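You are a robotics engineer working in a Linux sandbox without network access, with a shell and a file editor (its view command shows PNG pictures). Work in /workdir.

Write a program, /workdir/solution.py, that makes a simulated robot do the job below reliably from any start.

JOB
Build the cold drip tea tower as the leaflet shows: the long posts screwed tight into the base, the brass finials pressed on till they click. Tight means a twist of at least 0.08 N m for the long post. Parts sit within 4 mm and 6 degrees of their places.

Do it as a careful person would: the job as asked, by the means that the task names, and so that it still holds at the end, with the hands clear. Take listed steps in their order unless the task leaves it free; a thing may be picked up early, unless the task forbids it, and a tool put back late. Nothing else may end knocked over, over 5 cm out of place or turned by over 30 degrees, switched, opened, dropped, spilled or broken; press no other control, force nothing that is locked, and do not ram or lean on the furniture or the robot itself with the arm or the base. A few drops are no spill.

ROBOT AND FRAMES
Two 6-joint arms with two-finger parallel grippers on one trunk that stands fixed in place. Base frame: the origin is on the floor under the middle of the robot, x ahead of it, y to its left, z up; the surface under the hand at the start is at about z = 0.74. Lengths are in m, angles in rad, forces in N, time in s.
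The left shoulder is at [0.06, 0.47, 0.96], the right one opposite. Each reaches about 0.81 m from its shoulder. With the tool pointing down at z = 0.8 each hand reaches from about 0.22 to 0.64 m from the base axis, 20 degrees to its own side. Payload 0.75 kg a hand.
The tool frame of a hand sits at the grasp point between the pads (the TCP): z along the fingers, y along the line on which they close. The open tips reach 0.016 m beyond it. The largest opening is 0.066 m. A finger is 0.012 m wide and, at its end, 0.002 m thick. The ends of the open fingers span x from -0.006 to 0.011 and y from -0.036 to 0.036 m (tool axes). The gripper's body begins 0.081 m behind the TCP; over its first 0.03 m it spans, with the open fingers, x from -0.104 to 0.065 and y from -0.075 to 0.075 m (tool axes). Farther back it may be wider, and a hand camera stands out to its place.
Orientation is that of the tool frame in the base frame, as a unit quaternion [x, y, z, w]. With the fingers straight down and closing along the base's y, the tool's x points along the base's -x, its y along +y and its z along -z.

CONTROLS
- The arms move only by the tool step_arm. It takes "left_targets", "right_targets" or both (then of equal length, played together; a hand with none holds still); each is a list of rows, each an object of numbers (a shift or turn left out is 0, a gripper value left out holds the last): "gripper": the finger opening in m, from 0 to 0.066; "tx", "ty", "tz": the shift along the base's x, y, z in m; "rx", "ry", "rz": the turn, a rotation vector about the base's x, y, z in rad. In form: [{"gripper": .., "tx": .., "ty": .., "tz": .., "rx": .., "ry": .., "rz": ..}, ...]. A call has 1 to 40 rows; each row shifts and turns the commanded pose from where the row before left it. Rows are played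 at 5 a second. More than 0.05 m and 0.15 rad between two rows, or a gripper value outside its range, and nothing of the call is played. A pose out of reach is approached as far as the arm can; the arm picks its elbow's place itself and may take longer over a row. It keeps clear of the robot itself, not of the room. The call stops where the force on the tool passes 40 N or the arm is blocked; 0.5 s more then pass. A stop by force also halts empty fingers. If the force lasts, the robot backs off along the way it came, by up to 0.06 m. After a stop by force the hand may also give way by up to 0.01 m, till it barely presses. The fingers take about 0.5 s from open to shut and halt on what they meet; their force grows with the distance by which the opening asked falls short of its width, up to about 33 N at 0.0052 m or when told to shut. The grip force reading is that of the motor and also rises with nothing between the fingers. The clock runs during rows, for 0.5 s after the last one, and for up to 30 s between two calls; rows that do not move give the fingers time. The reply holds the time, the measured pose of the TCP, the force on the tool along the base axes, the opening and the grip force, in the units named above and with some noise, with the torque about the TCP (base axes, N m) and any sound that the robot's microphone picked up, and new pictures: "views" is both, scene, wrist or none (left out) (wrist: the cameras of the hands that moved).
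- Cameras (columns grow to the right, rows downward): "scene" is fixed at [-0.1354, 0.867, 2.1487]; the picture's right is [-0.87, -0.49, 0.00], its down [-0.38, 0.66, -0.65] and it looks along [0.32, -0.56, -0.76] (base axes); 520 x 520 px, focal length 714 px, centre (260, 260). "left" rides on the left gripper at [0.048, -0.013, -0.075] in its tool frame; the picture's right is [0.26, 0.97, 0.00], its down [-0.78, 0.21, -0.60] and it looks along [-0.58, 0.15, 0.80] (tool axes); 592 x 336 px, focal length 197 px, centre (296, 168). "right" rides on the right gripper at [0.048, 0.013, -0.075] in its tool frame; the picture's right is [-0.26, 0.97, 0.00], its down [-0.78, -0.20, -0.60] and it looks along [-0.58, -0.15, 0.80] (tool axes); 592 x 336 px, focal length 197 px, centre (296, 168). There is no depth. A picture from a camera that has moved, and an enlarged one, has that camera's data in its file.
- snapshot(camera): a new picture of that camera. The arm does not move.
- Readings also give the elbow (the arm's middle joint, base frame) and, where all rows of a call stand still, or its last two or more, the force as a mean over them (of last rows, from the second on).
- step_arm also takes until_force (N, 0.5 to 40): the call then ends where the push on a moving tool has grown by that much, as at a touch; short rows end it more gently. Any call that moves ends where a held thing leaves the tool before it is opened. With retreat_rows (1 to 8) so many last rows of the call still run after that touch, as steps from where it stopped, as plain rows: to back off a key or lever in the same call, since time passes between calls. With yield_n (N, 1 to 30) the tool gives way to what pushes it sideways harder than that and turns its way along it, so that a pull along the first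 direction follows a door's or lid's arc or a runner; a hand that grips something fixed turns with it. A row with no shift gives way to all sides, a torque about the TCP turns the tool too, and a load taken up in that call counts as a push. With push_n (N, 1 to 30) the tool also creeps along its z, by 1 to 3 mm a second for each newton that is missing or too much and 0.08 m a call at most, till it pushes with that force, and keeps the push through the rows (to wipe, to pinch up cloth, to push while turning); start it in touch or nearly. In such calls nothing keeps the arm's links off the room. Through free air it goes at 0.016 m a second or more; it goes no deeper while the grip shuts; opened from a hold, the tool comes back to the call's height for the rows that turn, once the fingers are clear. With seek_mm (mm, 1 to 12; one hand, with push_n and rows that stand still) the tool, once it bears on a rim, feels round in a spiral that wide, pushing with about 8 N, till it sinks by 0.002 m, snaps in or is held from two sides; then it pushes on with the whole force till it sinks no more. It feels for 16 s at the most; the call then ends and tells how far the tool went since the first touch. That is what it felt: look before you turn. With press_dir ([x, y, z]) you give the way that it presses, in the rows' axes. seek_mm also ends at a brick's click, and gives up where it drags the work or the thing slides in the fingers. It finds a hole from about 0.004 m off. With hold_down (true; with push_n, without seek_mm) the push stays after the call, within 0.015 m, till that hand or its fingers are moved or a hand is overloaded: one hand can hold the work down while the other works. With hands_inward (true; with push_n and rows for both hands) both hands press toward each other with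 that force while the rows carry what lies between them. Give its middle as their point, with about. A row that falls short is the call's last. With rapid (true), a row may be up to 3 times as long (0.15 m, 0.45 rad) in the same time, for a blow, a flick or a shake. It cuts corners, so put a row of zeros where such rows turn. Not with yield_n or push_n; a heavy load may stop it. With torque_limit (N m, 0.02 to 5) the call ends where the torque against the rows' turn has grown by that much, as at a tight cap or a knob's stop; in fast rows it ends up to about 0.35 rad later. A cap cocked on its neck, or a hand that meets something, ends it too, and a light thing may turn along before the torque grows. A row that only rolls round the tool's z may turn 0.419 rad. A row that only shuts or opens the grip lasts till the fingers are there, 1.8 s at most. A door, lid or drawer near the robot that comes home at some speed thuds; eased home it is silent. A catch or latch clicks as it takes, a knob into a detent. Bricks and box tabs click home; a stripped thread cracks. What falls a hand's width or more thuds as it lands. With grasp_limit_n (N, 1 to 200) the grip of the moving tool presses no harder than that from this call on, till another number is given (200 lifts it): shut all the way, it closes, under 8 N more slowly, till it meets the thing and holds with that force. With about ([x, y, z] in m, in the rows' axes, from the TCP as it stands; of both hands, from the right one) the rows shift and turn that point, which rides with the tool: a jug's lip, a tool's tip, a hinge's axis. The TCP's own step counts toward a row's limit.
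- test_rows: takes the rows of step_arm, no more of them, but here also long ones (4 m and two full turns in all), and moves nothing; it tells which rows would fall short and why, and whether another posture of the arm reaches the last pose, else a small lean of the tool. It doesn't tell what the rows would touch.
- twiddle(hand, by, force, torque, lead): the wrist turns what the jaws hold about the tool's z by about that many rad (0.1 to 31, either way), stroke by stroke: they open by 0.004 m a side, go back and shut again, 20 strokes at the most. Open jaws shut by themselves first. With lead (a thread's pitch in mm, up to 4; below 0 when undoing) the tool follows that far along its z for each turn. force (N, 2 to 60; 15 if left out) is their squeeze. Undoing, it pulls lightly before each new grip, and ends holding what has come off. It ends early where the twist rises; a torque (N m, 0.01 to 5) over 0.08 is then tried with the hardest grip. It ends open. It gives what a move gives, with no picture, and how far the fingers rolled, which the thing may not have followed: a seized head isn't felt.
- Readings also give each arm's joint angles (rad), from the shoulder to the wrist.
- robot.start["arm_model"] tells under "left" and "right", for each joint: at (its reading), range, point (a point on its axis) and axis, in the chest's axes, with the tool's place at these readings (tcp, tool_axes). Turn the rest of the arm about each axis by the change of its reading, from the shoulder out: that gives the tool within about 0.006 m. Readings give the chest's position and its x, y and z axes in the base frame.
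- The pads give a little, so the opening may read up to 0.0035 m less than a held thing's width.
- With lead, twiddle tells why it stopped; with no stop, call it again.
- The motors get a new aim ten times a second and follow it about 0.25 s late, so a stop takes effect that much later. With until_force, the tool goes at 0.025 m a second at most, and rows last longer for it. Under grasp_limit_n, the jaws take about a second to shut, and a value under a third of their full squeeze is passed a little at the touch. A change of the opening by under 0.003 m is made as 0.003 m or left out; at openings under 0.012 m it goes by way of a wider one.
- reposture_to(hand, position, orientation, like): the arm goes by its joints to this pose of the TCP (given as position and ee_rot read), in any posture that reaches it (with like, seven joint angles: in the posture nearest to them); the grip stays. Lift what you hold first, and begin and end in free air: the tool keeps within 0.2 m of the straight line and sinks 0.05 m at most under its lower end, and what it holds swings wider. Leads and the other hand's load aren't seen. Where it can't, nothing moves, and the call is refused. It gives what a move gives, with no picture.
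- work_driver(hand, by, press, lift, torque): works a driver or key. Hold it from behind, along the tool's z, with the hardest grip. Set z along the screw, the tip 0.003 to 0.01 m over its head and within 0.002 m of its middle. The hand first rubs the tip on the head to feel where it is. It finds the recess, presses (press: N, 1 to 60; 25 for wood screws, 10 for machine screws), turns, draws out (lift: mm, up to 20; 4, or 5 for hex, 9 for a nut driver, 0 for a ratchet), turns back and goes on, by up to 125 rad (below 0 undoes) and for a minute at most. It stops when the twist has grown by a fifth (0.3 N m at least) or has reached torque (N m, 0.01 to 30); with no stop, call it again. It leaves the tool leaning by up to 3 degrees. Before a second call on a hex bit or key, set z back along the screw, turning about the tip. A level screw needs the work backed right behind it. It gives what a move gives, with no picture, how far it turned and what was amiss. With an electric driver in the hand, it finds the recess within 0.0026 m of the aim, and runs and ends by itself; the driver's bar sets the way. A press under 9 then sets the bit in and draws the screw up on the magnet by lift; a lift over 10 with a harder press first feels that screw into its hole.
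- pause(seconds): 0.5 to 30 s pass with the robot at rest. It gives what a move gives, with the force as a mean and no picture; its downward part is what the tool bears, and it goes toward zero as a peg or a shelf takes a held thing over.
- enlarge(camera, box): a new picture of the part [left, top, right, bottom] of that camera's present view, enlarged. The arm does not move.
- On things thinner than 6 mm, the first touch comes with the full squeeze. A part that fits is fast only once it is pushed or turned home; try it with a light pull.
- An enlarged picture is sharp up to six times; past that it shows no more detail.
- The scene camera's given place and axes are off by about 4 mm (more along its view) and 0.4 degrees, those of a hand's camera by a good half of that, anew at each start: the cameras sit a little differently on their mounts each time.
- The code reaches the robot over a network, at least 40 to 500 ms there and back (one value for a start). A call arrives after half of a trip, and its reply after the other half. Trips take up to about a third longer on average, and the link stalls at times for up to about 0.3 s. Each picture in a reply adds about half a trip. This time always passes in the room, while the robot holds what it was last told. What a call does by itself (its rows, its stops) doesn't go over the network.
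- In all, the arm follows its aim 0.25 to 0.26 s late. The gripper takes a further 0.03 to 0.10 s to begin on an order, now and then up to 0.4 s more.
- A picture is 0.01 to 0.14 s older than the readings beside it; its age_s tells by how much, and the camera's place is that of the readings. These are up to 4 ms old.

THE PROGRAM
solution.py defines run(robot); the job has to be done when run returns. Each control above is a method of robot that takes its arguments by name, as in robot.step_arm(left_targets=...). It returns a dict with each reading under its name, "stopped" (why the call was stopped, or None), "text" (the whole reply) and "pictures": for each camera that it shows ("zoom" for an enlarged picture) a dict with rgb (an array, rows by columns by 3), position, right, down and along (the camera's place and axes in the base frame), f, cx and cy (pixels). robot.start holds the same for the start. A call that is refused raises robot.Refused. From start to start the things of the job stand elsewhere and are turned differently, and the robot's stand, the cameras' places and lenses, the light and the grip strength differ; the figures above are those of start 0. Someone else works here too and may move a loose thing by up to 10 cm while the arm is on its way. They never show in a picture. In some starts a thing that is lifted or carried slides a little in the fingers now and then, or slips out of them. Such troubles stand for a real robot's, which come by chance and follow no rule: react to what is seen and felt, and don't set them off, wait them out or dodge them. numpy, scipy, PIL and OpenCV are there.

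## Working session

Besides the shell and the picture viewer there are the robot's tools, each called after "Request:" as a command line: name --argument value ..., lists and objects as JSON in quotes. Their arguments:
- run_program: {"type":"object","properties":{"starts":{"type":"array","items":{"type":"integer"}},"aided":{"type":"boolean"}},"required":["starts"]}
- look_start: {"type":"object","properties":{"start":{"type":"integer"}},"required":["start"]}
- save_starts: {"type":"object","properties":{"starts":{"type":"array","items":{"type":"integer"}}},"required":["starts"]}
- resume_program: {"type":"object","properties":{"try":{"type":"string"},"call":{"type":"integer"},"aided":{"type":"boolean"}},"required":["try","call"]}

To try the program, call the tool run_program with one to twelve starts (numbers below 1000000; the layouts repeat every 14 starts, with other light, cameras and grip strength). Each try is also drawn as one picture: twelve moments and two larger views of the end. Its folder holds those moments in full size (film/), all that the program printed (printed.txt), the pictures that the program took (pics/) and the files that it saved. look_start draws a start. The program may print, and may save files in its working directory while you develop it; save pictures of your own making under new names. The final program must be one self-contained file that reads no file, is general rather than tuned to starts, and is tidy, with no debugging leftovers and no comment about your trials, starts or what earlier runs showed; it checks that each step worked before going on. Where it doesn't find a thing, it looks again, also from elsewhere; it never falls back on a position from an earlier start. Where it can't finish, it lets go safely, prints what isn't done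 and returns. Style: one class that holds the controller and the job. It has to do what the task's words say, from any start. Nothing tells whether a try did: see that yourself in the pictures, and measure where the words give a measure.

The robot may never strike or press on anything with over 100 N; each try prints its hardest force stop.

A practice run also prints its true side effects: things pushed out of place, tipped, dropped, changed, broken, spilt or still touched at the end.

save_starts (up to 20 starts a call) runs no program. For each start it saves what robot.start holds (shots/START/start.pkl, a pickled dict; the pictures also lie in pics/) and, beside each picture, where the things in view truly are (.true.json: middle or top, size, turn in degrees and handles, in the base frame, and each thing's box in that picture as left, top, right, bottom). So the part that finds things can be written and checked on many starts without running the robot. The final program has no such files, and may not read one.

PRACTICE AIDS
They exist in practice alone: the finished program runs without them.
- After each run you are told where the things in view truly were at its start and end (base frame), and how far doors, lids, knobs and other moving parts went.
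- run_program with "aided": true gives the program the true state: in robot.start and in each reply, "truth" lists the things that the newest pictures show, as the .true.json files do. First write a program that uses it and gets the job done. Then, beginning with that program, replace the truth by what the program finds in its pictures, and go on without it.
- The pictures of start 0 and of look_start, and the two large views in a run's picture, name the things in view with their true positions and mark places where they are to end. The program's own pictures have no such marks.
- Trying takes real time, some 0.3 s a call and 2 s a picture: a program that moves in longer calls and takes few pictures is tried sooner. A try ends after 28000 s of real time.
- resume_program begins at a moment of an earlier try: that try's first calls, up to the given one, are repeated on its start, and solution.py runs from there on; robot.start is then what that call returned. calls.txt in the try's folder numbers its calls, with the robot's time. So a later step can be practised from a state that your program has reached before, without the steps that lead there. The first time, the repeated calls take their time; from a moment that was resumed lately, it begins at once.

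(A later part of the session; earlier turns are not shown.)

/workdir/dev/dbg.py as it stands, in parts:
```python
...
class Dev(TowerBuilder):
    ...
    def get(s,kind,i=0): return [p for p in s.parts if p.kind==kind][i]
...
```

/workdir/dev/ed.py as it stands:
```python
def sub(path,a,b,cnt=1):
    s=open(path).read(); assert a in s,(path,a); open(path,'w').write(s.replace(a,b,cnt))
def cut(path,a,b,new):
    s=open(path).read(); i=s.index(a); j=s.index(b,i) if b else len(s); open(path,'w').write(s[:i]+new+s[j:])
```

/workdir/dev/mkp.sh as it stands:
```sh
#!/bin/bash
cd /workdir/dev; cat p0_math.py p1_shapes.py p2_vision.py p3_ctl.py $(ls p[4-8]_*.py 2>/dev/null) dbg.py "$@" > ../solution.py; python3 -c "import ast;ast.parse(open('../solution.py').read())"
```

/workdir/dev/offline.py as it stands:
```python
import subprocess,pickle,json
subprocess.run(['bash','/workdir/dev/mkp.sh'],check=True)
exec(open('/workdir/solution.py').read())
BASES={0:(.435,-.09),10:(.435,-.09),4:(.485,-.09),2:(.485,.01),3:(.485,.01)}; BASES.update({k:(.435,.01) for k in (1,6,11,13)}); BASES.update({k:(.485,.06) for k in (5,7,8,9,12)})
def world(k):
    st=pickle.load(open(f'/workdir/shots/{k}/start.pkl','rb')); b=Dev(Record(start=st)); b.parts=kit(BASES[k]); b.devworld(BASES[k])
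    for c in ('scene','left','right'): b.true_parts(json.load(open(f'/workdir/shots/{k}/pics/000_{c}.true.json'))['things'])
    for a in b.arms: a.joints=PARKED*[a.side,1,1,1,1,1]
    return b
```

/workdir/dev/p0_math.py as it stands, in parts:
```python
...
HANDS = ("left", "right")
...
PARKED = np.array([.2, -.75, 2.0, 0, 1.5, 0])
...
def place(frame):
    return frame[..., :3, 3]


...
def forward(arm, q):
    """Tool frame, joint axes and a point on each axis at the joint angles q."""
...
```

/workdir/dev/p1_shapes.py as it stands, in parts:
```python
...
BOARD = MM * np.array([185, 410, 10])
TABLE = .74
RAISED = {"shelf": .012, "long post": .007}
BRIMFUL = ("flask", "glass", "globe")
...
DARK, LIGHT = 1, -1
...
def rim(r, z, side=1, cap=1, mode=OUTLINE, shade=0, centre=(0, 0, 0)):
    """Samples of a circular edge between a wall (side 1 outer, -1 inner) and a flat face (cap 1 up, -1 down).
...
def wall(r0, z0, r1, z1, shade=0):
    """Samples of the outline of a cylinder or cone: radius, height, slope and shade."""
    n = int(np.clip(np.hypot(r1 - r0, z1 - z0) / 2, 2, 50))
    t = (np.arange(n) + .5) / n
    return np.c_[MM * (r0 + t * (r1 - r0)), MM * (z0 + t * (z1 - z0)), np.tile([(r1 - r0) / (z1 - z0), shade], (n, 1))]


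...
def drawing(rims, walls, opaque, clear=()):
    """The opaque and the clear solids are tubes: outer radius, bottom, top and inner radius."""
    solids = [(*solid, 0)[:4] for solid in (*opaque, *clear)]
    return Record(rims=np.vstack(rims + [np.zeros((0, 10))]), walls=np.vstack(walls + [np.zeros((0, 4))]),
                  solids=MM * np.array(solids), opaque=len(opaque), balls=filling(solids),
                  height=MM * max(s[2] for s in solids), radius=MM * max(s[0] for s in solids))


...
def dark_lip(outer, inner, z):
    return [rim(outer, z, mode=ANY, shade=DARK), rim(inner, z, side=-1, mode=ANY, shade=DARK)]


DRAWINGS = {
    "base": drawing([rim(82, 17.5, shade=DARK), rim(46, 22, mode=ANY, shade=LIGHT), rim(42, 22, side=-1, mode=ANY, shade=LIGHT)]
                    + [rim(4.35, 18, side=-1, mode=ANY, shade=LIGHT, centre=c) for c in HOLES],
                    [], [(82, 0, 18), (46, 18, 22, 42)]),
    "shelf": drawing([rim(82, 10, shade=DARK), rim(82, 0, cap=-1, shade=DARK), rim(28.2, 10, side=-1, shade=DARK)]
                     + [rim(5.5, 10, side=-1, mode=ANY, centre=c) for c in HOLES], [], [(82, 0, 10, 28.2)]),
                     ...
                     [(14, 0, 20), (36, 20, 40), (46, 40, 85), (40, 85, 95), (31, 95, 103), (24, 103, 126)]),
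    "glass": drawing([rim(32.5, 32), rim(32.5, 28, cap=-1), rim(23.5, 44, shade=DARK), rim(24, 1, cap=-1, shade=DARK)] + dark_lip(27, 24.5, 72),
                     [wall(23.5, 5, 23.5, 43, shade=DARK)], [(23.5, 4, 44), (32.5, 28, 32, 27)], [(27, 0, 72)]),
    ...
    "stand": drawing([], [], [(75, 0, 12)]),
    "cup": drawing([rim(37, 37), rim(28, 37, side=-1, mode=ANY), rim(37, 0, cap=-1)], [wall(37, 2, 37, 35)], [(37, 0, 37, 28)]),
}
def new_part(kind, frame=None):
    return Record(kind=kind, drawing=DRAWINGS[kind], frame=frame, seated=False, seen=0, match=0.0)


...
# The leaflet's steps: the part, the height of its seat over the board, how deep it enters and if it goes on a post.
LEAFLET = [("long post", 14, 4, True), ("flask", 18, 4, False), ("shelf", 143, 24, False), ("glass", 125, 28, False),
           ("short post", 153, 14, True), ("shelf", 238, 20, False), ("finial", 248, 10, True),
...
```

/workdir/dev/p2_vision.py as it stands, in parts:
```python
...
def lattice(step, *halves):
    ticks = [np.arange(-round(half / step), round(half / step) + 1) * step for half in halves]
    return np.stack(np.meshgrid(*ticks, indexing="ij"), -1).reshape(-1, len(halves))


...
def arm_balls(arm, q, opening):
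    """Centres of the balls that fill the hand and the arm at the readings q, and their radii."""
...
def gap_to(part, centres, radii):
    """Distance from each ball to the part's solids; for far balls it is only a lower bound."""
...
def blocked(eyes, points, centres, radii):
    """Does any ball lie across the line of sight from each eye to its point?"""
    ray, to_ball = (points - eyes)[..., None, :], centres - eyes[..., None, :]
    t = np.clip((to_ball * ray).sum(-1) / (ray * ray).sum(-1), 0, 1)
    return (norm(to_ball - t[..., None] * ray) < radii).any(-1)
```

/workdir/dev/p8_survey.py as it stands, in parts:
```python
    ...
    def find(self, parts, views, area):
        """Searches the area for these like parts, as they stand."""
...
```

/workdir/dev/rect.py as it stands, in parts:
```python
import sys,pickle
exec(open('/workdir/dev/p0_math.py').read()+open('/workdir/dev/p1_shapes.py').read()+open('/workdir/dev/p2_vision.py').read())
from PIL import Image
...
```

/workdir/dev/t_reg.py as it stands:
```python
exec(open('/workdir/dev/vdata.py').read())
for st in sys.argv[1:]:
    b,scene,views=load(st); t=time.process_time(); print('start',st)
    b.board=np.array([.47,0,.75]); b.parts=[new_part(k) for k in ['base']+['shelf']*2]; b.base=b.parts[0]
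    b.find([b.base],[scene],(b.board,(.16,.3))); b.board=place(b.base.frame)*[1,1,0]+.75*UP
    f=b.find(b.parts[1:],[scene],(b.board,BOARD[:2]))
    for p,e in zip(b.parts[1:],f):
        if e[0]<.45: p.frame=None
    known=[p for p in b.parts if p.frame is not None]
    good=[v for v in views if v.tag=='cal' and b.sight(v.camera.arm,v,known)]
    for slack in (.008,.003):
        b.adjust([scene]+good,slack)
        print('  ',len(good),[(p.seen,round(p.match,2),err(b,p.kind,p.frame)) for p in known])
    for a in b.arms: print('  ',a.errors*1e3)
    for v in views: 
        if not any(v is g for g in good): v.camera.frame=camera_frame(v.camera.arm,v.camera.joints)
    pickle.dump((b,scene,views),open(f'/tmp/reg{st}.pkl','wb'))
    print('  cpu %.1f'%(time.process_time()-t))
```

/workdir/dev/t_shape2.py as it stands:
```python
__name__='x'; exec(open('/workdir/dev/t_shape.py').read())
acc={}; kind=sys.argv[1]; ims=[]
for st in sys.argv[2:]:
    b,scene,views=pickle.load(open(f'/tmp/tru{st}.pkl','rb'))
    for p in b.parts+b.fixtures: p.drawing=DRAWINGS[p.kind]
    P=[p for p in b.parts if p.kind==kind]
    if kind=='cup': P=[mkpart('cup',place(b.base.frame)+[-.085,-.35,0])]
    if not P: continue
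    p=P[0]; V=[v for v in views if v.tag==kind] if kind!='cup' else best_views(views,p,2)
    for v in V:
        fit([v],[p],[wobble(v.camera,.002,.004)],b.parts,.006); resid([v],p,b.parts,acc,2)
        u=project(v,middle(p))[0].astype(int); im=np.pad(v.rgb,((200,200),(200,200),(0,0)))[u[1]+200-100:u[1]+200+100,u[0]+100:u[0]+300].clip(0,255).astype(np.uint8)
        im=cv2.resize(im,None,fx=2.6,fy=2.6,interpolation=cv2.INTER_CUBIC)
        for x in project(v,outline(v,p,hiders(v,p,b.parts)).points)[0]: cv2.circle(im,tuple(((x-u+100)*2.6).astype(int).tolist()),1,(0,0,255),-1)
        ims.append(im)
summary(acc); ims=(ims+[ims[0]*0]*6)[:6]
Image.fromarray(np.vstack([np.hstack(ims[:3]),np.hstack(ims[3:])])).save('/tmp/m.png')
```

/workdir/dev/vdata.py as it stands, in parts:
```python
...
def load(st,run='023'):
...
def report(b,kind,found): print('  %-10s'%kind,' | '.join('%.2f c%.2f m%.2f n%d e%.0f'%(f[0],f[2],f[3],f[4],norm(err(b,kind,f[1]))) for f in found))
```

View /workdir/runs/023_start19/film.png

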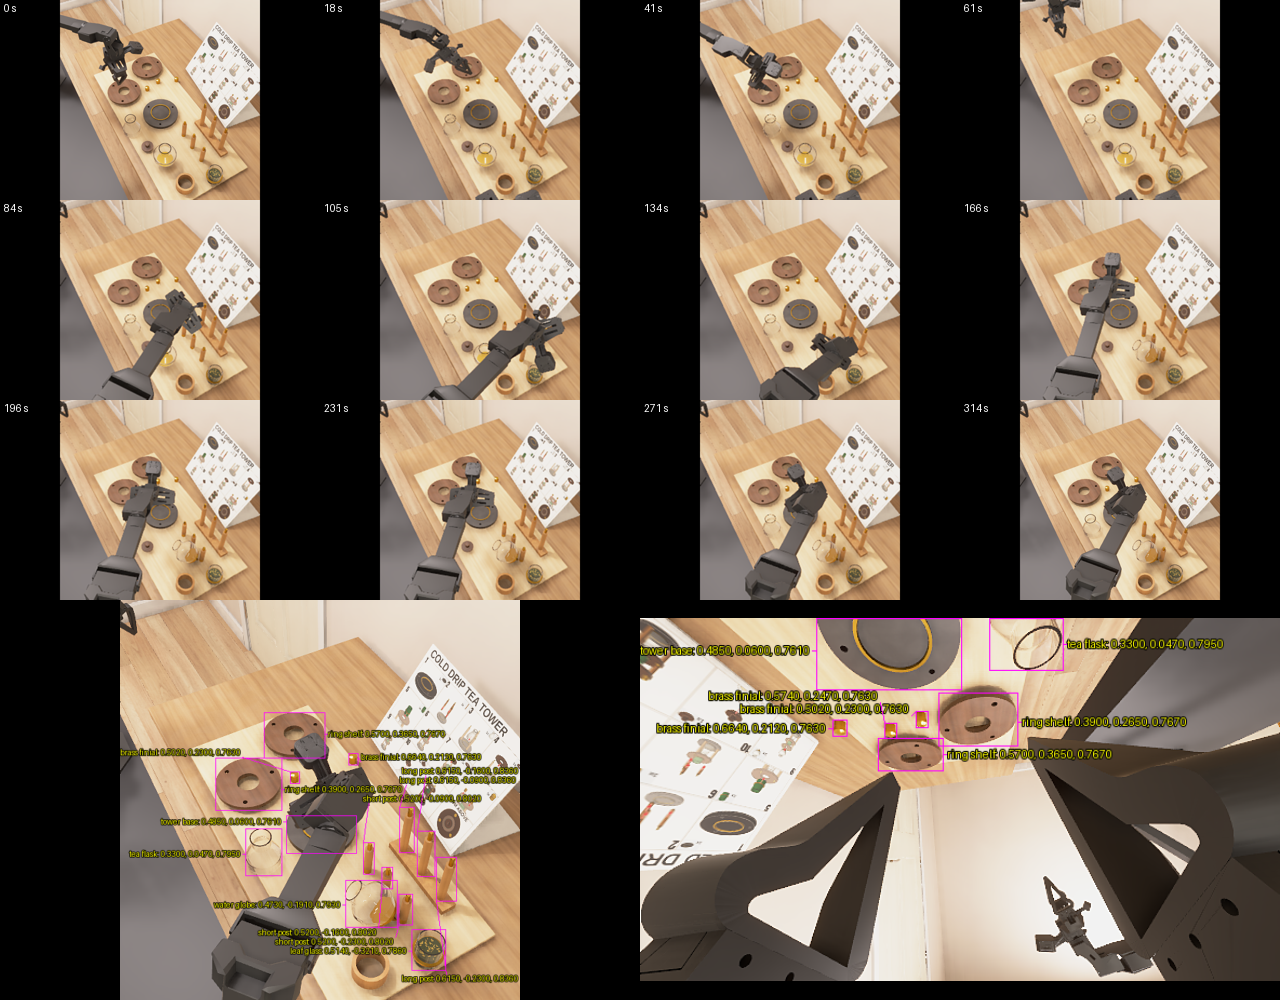

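View /tmp/m.png

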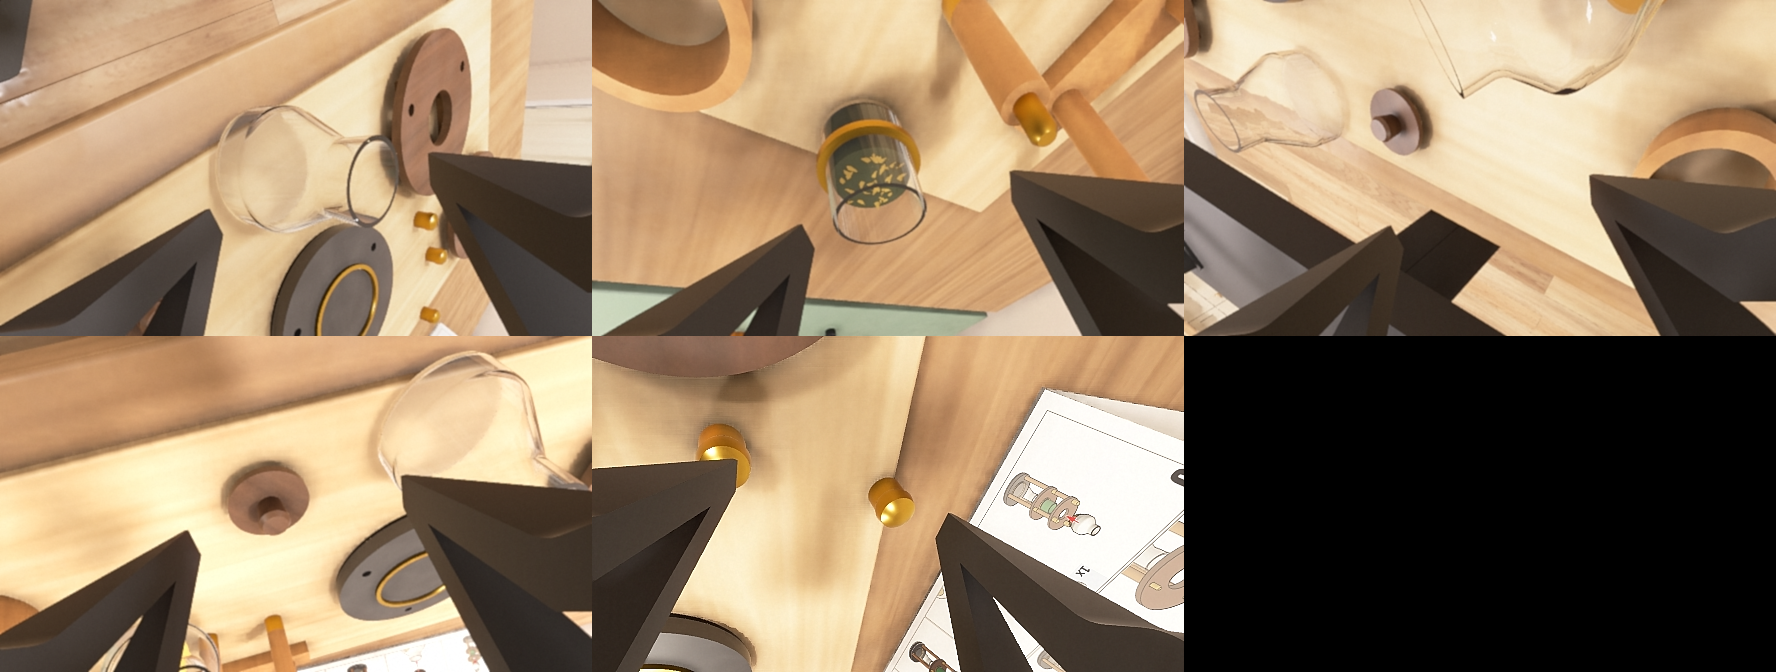

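```bash
cd /workdir/dev; sed -n 60,76p ../runs/023_start19/calls.txt; cat > t_gap.py <<'E'
__name__='x'; exec(open('/workdir/dev/t_shape.py').read())
b,scene,views=pickle.load(open(f'/tmp/tru19.pkl','rb'))
g=b.get('globe'); print(place(g.frame)*1e3)
V=[v for v in views if v.camera.name=='right']; arm=V[0].camera.arm
for a,c in zip(V,V[1:]):
    q=np.linspace(a.camera.joints,c.camera.joints,40); ce,r=arm_balls(arm,q,.066); G=gap_to(g,ce,r); i=np.unravel_index(G.argmin(),G.shape)
    print(a.tag,c.tag,'min gap %.0f'%(G.min()*1e3),i,len(r),'end %.0f'%(G[-1].min()*1e3),G[-1].argmin(),c.camera.joints.round(2).tolist(),place(c.camera.frame)*1e3)
E
python3 t_gap.py
```

```text
60 111.8 s step_arm
61 112.5 s reposture_to
62 112.6 s snapshot
63 115.5 s step_arm
64 120.7 s step_arm
65 121.5 s reposture_to
66 121.6 s enlarge
67 127.3 s step_arm
68 128.1 s reposture_to
69 128.2 s enlarge
70 133.5 s step_arm
71 134.2 s reposture_to
72 134.3 s enlarge
73 141.1 s step_arm
74 141.9 s reposture_to
75 142.0 s enlarge
76 148.1 s step_arm
[ 379. -169.  750.]
cal cal min gap 114 (np.int64(22), np.int64(43)) 105 end 132 42 [0.8, 0.1, 1.54, 0.0, 1.34, 0.0] [ 296.3 -201.3 1101.7]
cal cal min gap 108 (np.int64(21), np.int64(9)) 105 end 144 11 [0.58, 0.17, 1.61, 0.26, 0.69, -2.71] [ 488.6 -199.6 1107.8]
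cal cal min gap 104 (np.int64(16), np.int64(9)) 105 end 115 43 [0.87, 0.24, 1.53, 0.38, 1.01, -0.07] [ 283.9 -106.7 1054.2]
cal cal min gap 96 (np.int64(18), np.int64(43)) 105 end 98 9 [0.92, 0.24, 1.54, -0.38, 1.01, 0.07] [ 334.6 -148.6 1045.9]
cal cal min gap 98 (np.int64(0), np.int64(9)) 105 end 102 43 [0.89, 0.03, 1.79, 0.0, 0.85, -0.0] [ 277.  -169.  1050.1]
cal cal min gap 100 (np.int64(5), np.int64(43)) 105 end 194 45 [0.35, 0.05, 1.69, 0.0, 0.69, 2.3] [ 498.1 -273.  1140.6]
cal cal min gap 185 (np.int64(9), np.int64(43)) 105 end 197 7 [0.34, -0.21, 1.83, -0.0, 1.36, 0.0] [ 303.5 -367.5 1120. ]
cal flask min gap 40 (np.int64(37), np.int64(68)) 105 end 43 68 [0.87, 0.34, 2.02, 1.56, 0.51, -0.4] [241.2 -80.8 941.1]
flask glass min gap -9 (np.int64(22), np.int64(41)) 105 end 44 80 [0.62, 0.36, 1.74, -0.51, 0.93, 1.68] [ 417.7 -207.2  937.7]
glass globe min gap 14 (np.int64(34), np.int64(43)) 105 end 25 40 [0.34, 0.36, 1.74, 0.64, 1.16, 2.73] [ 474.4 -251.2  959.1]
globe lid min gap -13 (np.int64(19), np.int64(18)) 105 end 40 49 [1.14, 0.33, 1.88, -0.33, 0.68, 1.31] [202.7 -74.4 918.4]
```

```bash
cd /workdir/dev; python3 - <<'E'
from ed import *
cut('p1_shapes.py','    "glass": drawing(','    "lid":','''    "glass": drawing([rim(32.5, 34), rim(32.5, 30, cap=-1), rim(23.8, 44, shade=DARK), rim(24, 1.5, cap=-1, shade=DARK)]
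                     + dark_lip(27, 24.5, 72), [wall(24, 3, 24, 43, shade=DARK)], [(24, 2, 44), (32.5, 30, 34, 27)], [(27, 0, 72)]),
''')
sub('p1_shapes.py','("glass", 125, 28, False)','("glass", 123, 30, False)')
E
export OMP_NUM_THREADS=1; python3 t_shape2.py cup 14 16 18 19 22; cat > t_find.py <<'E'
exec(open('/workdir/dev/vdata.py').read())
for st in sys.argv[1:]:
    b,scene,views=pickle.load(open(f'/tmp/reg{st}.pkl','rb')); t=time.process_time(); print('start',st)
    V=[scene]+[v for v in views if v.tag=='cal']
    for p in b.parts: p.drawing=DRAWINGS[p.kind]
    b.parts+=[new_part(k) for k in ['long post']*3+['short post']*3+['glass','globe','flask','lid']+['finial']*3]
    for k in('shelf','long post','short post','glass','globe','flask','lid','finial'):
        P=[p for p in b.parts if p.kind==k and p.frame is None]
        if P: report(b,k,b.find(P,V,(b.board,BOARD[:2]+.05)))
    print('  cpu %.1f'%(time.process_time()-t))
E
python3 t_reg.py 14 16 18 19 22 >/dev/null;  (python3 t_find.py 14 16  > /tmp/o1 2>&1 & sleep 3; python3 t_find.py 18 19 22 > /tmp/o2 2>&1; wait); cat /tmp/o1 /tmp/o2
```

```text
cup        rim r37.0 z37.0 s1 c1 m0           n   236 found 0.94 inl 0.78  dr -0.05 dz 0.06  meanpx -0.06
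cup        rim r28.0 z37.0 s-1 c1 m1          n   327 found 0.90 inl 0.63  dr 0.98 dz 0.42  meanpx -1.50
cup        rim r37.0 z0.0 s1 c-1 m0           n   160 found 0.97 inl 0.72  dr 0.01 dz -0.07  meanpx 0.07
cup        wall r37.0 z3.0-34.0               n   210 found 0.98 inl 0.82  dr -0.04 dz 0.00  meanpx -0.11
start 14
  long post  0.67 c0.56 m0.93 n700 e1 | 0.65 c0.52 m0.91 n700 e2 | 0.62 c0.47 m0.85 n617 e2 | 0.40 c0.37 m0.58 n699 e95 | 0.37 c0.34 m0.53 n648 e95 | 0.31 c0.34 m0.39 n655 e117
  short post 0.70 c0.53 m0.93 n585 e1 | 0.69 c0.61 m0.89 n635 e1 | 0.66 c0.58 m0.91 n633 e1 | 0.40 c0.41 m0.57 n268 e101 | 0.27 c0.44 m0.40 n394 e126 | 0.17 c0.41 m0.26 n343 e519
  glass      0.56 c0.45 m0.77 n686 e1 | 0.18 c0.21 m0.23 n1165 e431 | 0.18 c0.20 m0.24 n686 e189 | 0.17 c0.18 m0.25 n727 e135
  globe      0.40 c0.44 m0.59 n325 e4 | 0.18 c0.30 m0.24 n444 e112 | 0.06 c0.15 m0.11 n436 e422 | 0.06 c0.14 m0.13 n370 e558
  flask      0.58 c0.48 m0.80 n450 e1 | 0.18 c0.16 m0.25 n344 e119 | 0.15 c0.17 m0.28 n79 e858 | 0.05 c0.16 m0.09 n446 e264
  lid        0.66 c0.57 m0.85 n417 e2 | 0.25 c0.30 m0.39 n119 e483 | 0.19 c0.25 m0.26 n349 e299 | 0.17 c0.31 m0.27 n185 e532
  finial     0.71 c0.59 m0.92 n116 e3 | 0.69 c0.59 m0.93 n179 e2 | 0.67 c0.57 m0.90 n181 e1 | 0.33 c0.31 m0.67 n30 e256 | 0.31 c0.33 m0.52 n66 e137 | 0.30 c0.31 m0.49 n57 e174
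  cpu 8.1
start 16
  long post  0.66 c0.50 m0.94 n661 e4 | 0.61 c0.54 m0.89 n700 e5 | 0.55 c0.42 m0.85 n700 e6 | 0.41 c0.40 m0.51 n635 e97 | 0.33 c0.37 m0.44 n702 e22 | 0.31 c0.37 m0.31 n701 e18
  short post 0.70 c0.59 m0.89 n633 e5 | 0.69 c0.49 m0.89 n634 e5 | 0.66 c0.57 m0.92 n600 e5 | 0.31 c0.45 m0.44 n301 e103 | 0.14 c0.50 m0.30 n294 e117 | 0.12 c0.45 m0.29 n383 e128
  glass      0.48 c0.41 m0.59 n1152 e6 | 0.25 c0.37 m0.23 n1035 e121 | 0.21 c0.29 m0.16 n1092 e324 | 0.16 c0.22 m0.18 n1155 e256
  globe      0.29 c0.23 m0.42 n90 e132 | 0.25 c0.32 m0.21 n351 e230 | 0.16 c0.21 m0.17 n394 e383 | 0.11 c0.28 m0.16 n270 e62
  flask      0.76 c0.52 m0.80 n430 e4 | 0.26 c0.28 m0.26 n90 e228 | 0.20 c0.23 m0.28 n309 e245 | 0.18 c0.26 m0.22 n302 e191
  lid        0.63 c0.52 m0.77 n373 e5 | 0.23 c0.32 m0.25 n391 e404 | 0.21 c0.33 m0.28 n330 e470 | 0.15 c0.24 m0.17 n390 e287
  finial     0.70 c0.61 m0.94 n161 e5 | 0.66 c0.60 m0.98 n183 e4 | 0.59 c0.48 m0.85 n185 e5 | 0.30 c0.36 m0.46 n146 e287 | 0.26 c0.38 m0.45 n150 e441 | 0.10 c0.39 m0.24 n141 e433
  cpu 7.8
start 18
  shelf      0.72 c0.73 m0.81 n644 e6 | 0.13 c0.17 m0.25 n284 e562 | 0.11 c0.16 m0.20 n679 e119 | 0.11 c0.14 m0.17 n683 e464
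  long post  0.63 c0.40 m0.92 n697 e5 | 0.63 c0.52 m0.93 n641 e5 | 0.62 c0.48 m0.93 n687 e5 | 0.29 c0.35 m0.28 n676 e12 | 0.26 c0.39 m0.32 n650 e21 | 0.25 c0.37 m0.27 n652 e29
  short post 0.73 c0.61 m0.92 n633 e6 | 0.70 c0.53 m0.91 n633 e6 | 0.68 c0.64 m0.89 n567 e5 | 0.33 c0.37 m0.42 n588 e24 | 0.28 c0.35 m0.33 n563 e15 | 0.27 c0.36 m0.33 n634 e16
  glass      0.52 c0.46 m0.67 n1132 e6 | 0.22 c0.25 m0.25 n881 e97 | 0.18 c0.28 m0.24 n1008 e442 | 0.17 c0.22 m0.25 n498 e116
  globe      0.56 c0.40 m0.76 n180 e4 | 0.14 c0.16 m0.18 n184 e727 | 0.11 c0.18 m0.24 n54 e216 | 0.09 c0.20 m0.13 n409 e573
  flask      0.54 c0.37 m0.68 n408 e6 | 0.16 c0.24 m0.21 n319 e300 | 0.09 c0.23 m0.17 n388 e287 | 0.08 c0.19 m0.14 n195 e496
  lid        0.69 c0.66 m0.85 n384 e6 | 0.20 c0.25 m0.30 n305 e511 | 0.17 c0.25 m0.18 n215 e334 | 0.16 c0.26 m0.28 n224 e650
  finial     0.70 c0.57 m0.92 n165 e6 | 0.67 c0.54 m0.91 n184 e6 | 0.22 c0.31 m0.47 n76 e199 | 0.18 c0.31 m0.31 n101 e108 | 0.16 c0.30 m0.28 n109 e114 | 0.16 c0.31 m0.20 n133 e138
  cpu 9.2
start 19
  long post  0.66 c0.53 m0.87 n631 e3 | 0.62 c0.42 m0.86 n702 e3 | 0.62 c0.46 m0.81 n649 e3 | 0.44 c0.42 m0.54 n678 e93 | 0.29 c0.43 m0.32 n609 e28 | 0.20 c0.39 m0.27 n667 e26
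  short post 0.73 c0.59 m0.91 n635 e3 | 0.69 c0.58 m0.89 n596 e3 | 0.68 c0.48 m0.87 n628 e3 | 0.21 c0.35 m0.41 n297 e116 | 0.14 c0.32 m0.32 n310 e127 | 0.14 c0.37 m0.25 n251 e112
  glass      0.49 c0.42 m0.62 n1156 e3 | 0.22 c0.33 m0.23 n1176 e115 | 0.20 c0.24 m0.21 n1181 e421 | 0.16 c0.25 m0.15 n1149 e292
  globe      0.82 c0.51 m0.87 n417 e2 | 0.18 c0.27 m0.15 n412 e198 | 0.18 c0.22 m0.13 n284 e151 | 0.05 c0.18 m0.14 n423 e451
  flask      0.87 c0.57 m1.00 n432 e2 | 0.21 c0.22 m0.41 n34 e347 | 0.21 c0.25 m0.23 n385 e356 | 0.10 c0.19 m0.14 n363 e411
  lid        0.63 c0.58 m0.80 n384 e3 | 0.23 c0.32 m0.28 n374 e226 | 0.19 c0.25 m0.26 n268 e309 | 0.14 c0.25 m0.19 n383 e167
  finial     0.72 c0.61 m0.95 n169 e3 | 0.72 c0.62 m0.98 n181 e3 | 0.60 c0.57 m0.94 n193 e3 | 0.29 c0.36 m0.45 n193 e17 | 0.25 c0.36 m0.41 n166 e291 | 0.12 c0.31 m0.22 n148 e311
  cpu 8.2
start 22
  long post  0.64 c0.52 m0.88 n702 e5 | 0.63 c0.49 m0.90 n617 e4 | 0.61 c0.44 m0.90 n702 e5 | 0.44 c0.40 m0.56 n695 e98 | 0.41 c0.40 m0.56 n604 e99 | 0.24 c0.39 m0.24 n652 e22
  short post 0.73 c0.63 m0.90 n636 e5 | 0.64 c0.61 m0.90 n593 e5 | 0.63 c0.48 m0.82 n634 e5 | 0.34 c0.40 m0.40 n233 e432 | 0.29 c0.41 m0.36 n197 e460 | 0.26 c0.45 m0.40 n344 e124
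  glass      0.52 c0.43 m0.62 n1053 e5 | 0.24 c0.36 m0.23 n1109 e139 | 0.20 c0.22 m0.22 n1016 e388 | 0.18 c0.25 m0.19 n1176 e325
  globe      0.75 c0.49 m0.73 n431 e5 | 0.25 c0.33 m0.22 n380 e207 | 0.18 c0.24 m0.21 n270 e151 | 0.11 c0.20 m0.13 n433 e196
  flask      0.87 c0.58 m0.98 n385 e4 | 0.16 c0.21 m0.15 n450 e251 | 0.14 c0.24 m0.11 n372 e317 | 0.12 c0.22 m0.12 n416 e248
  lid        0.67 c0.58 m0.81 n402 e5 | 0.17 c0.31 m0.19 n383 e385 | 0.16 c0.26 m0.25 n251 e260 | 0.15 c0.25 m0.13 n397 e285
  finial     0.72 c0.63 m0.94 n176 e5 | 0.71 c0.55 m0.86 n169 e4 | 0.64 c0.53 m0.86 n185 e5 | 0.31 c0.31 m0.56 n36 e201 | 0.24 c0.29 m0.50 n70 e222 | 0.23 c0.39 m0.46 n166 e278
  cpu 7.8
```

View /tmp/m.png

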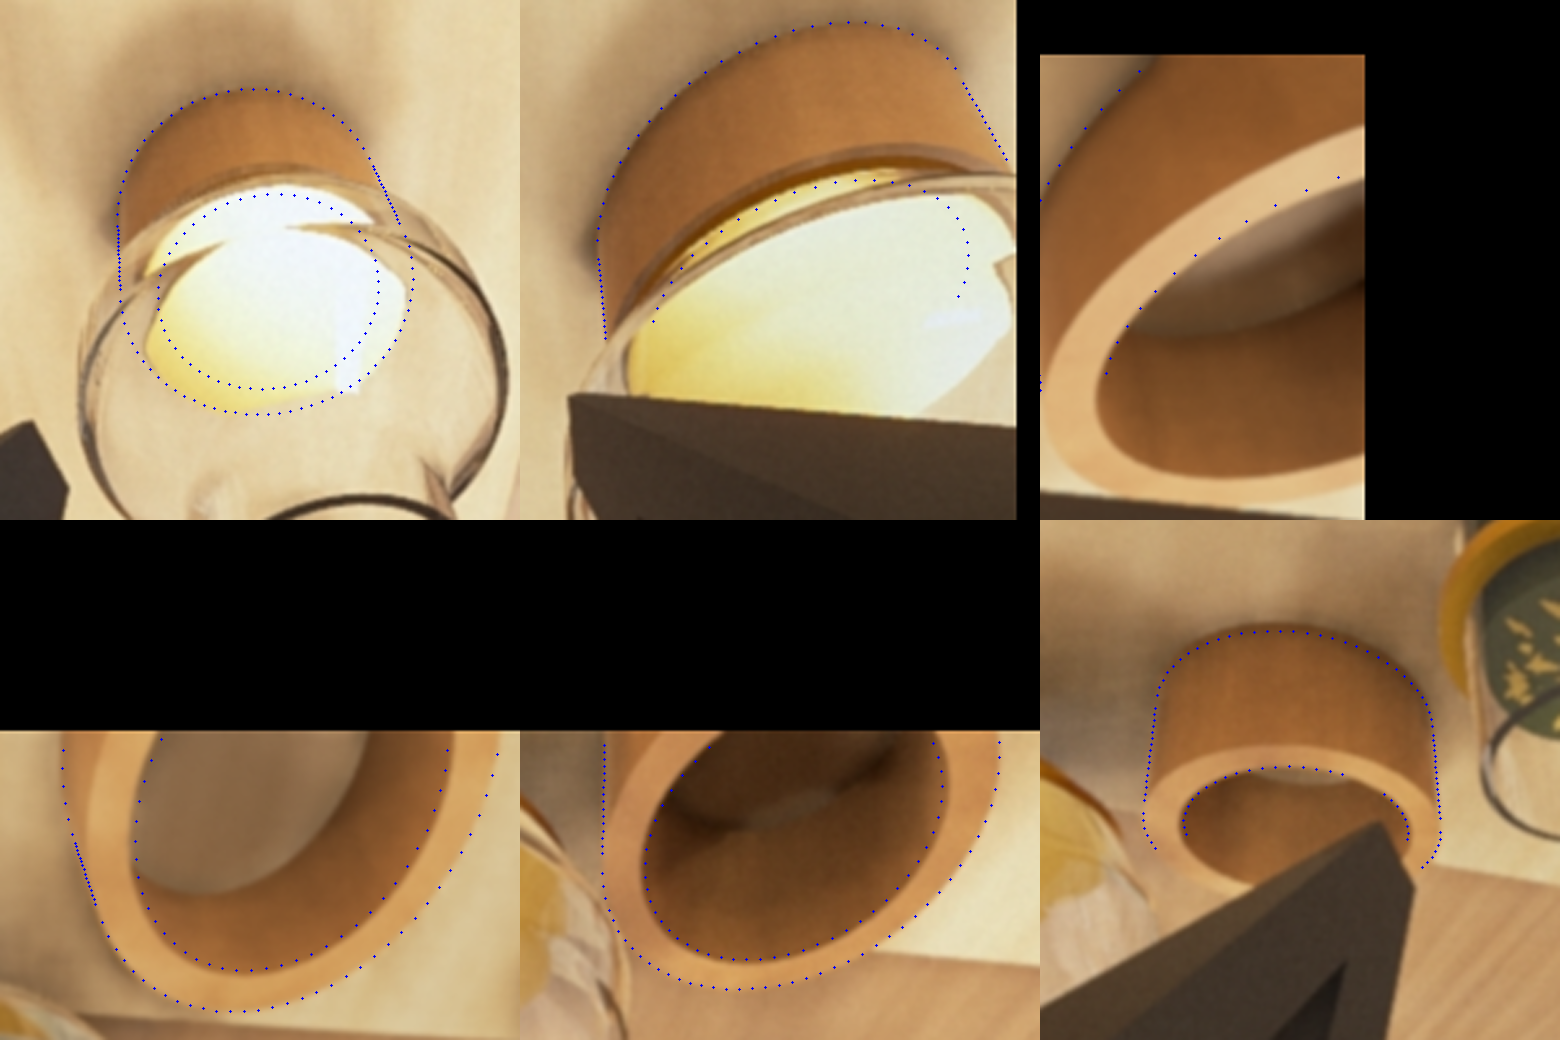

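```bash
cd /workdir/dev; ls ../shots | tr '\n' ' '; sed -i 's/rim(28, 37, side=-1, mode=ANY)/rim(29, 37, side=-1, mode=ANY)/; s/\[(37, 0, 37, 28)\]/[(37, 0, 37, 29)]/' p1_shapes.py; cat > t_park.py <<'E'
exec(open('/workdir/dev/offline.py').read())
import glob
b=world(0); print(place(forward(b.left,PARKED)[0])*1e3, b.left.limits)
S=[pickle.load(open(f'/workdir/shots/{k}/start.pkl','rb')) for k in range(14)]+[pickle.load(open(f,'rb'))['start'] for f in sorted(glob.glob('/workdir/runs/023_*/V.pkl'))]
pts=np.array([.46,0,.76])+lattice(.03,.15,.3,0)
for st in S:
    eye=np.array(st['pictures']['scene']['position']); out=[]
    for arm in b.arms:
        out.append([int(100*blocked(eye,pts,*arm_balls(arm,PARKED*[0,1,1,1,1,1]+[w*arm.side,0,0,0,0,0],.066)).mean()) for w in (-.9,-.5,.2,.7,1.1,1.5)])
    print(eye,out, [np.round(st[n+'_position'],2).tolist() for n in HANDS])
for k in range(14):
    for c in ('scene','left','right'):
        T=[t for t in json.load(open(f'/workdir/shots/{k}/pics/000_{c}.true.json'))['things'] if 'drip tower leaflet' in t['name']]
        if T: print(k,np.round(np.array(T[0]['centre'][:2])-BASES[k],3).tolist(),T[0]['size'],T[0]['yaw']); break
E
python3 t_park.py
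```

```text
0 1 10 11 12 13 2 3 4 5 6 7 8 9 [ 255.9  509.7 1130.1] [[-3.1  3.1]
 [-1.8  1.2]
 [ 0.   3.1]
 [-3.1  3.1]
 [-1.8  2.2]
 [-3.1  3.1]]
[-0.1  0.9  2.1] [[13, 18, 13, 3, 0, 0], [0, 0, 0, 0, 0, 0]] [[0.33, 0.12, 1.05], [0.35, -0.24, 1.06]]
[0.2 0.5 1.7] [[0, 6, 0, 0, 0, 0], [0, 0, 0, 0, 0, 0]] [[0.39, 0.16, 0.96], [0.32, -0.72, 1.06]]
[ 0.1 -0.9  1.8] [[0, 0, 0, 0, 0, 0], [5, 16, 18, 2, 0, 0]] [[0.34, 0.09, 1.01], [0.32, -0.16, 1.06]]
[-0.   0.8  2.3] [[6, 11, 3, 0, 0, 0], [0, 0, 0, 0, 0, 0]] [[0.34, 0.1, 0.98], [0.36, -0.21, 1.05]]
[0.3 0.5 1.5] [[0, 1, 0, 0, 0, 0], [0, 0, 0, 0, 0, 0]] [[0.35, 0.04, 0.99], [0.39, -0.3, 1.0]]
[0.3 0.7 1.5] [[0, 0, 1, 0, 0, 0], [0, 0, 0, 0, 0, 0]] [[0.27, 0.11, 1.07], [0.33, -0.14, 1.05]]
[ 0.  -0.6  1.8] [[0, 0, 0, 0, 0, 0], [12, 21, 5, 0, 0, 0]] [[0.34, 0.11, 1.03], [0.3, -0.74, 0.99]]
[ 0.2 -0.8  1.7] [[0, 0, 0, 0, 0, 0], [0, 10, 12, 0, 0, 0]] [[0.34, 0.24, 1.03], [0.35, -0.68, 0.95]]
[0.4 0.7 1.5] [[0, 0, 0, 0, 0, 0], [0, 0, 0, 0, 0, 0]] [[0.31, 0.17, 1.08], [0.32, -0.14, 1.05]]
[ 0.  -0.8  1.7] [[0, 0, 0, 0, 0, 0], [23, 44, 38, 16, 3, 0]] [[0.32, 0.16, 1.05], [0.42, -0.76, 1.01]]
[0.2 0.6 1.4] [[1, 40, 26, 0, 0, 0], [0, 0, 0, 0, 0, 0]] [[0.29, 0.02, 1.05], [0.4, -0.34, 1.01]]
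[ 0.  -1.   1.7] [[0, 0, 0, 0, 0, 0], [11, 27, 54, 53, 18, 0]] [[0.33, 0.14, 1.04], [0.32, -0.15, 1.06]]
[0.1 0.4 1.8] [[6, 3, 0, 0, 0, 0], [0, 0, 0, 0, 0, 0]] [[0.3, 0.18, 1.07], [0.34, -0.7, 0.99]]
[0.1 0.7 1.9] [[0, 9, 1, 0, 0, 0], [0, 0, 0, 0, 0, 0]] [[0.27, 0.1, 1.08], [0.46, -0.3, 0.99]]
[0.2 0.4 1.6] [[0, 5, 0, 0, 0, 0], [0, 0, 0, 0, 0, 0]] [[0.35, 0.06, 0.96], [0.31, -0.17, 1.05]]
[ 0.1 -0.7  1.9] [[0, 0, 0, 0, 0, 0], [1, 9, 2, 0, 0, 0]] [[0.33, 0.12, 1.03], [0.36, -0.21, 1.02]]
[-0.  -1.3  1.9] [[0, 0, 0, 0, 0, 0], [7, 15, 37, 33, 11, 0]] [[0.35, 0.05, 0.96], [0.34, -0.3, 0.99]]
[ 0.1 -0.6  1.8] [[0, 0, 0, 0, 0, 0], [4, 10, 2, 0, 0, 0]] [[0.33, 0.13, 1.02], [0.33, -0.71, 1.04]]
[ 0.2 -0.6  1.5] [[0, 0, 0, 0, 0, 0], [0, 9, 0, 0, 0, 0]] [[0.41, 0.2, 0.99], [0.39, -0.16, 0.96]]
[0.2 0.7 1.5] [[4, 20, 53, 6, 0, 0], [0, 0, 0, 0, 0, 0]] [[0.26, 0.12, 1.08], [0.34, -0.09, 1.02]]
[0.2 0.7 1.4] [[3, 28, 67, 56, 2, 0], [0, 0, 0, 0, 0, 0]] [[0.26, 0.12, 1.07], [0.33, -0.13, 0.99]]
[0.2 0.7 1.4] [[0, 15, 47, 77, 1, 0], [0, 0, 0, 0, 0, 0]] [[0.33, 0.12, 1.01], [0.36, -0.22, 1.01]]
```

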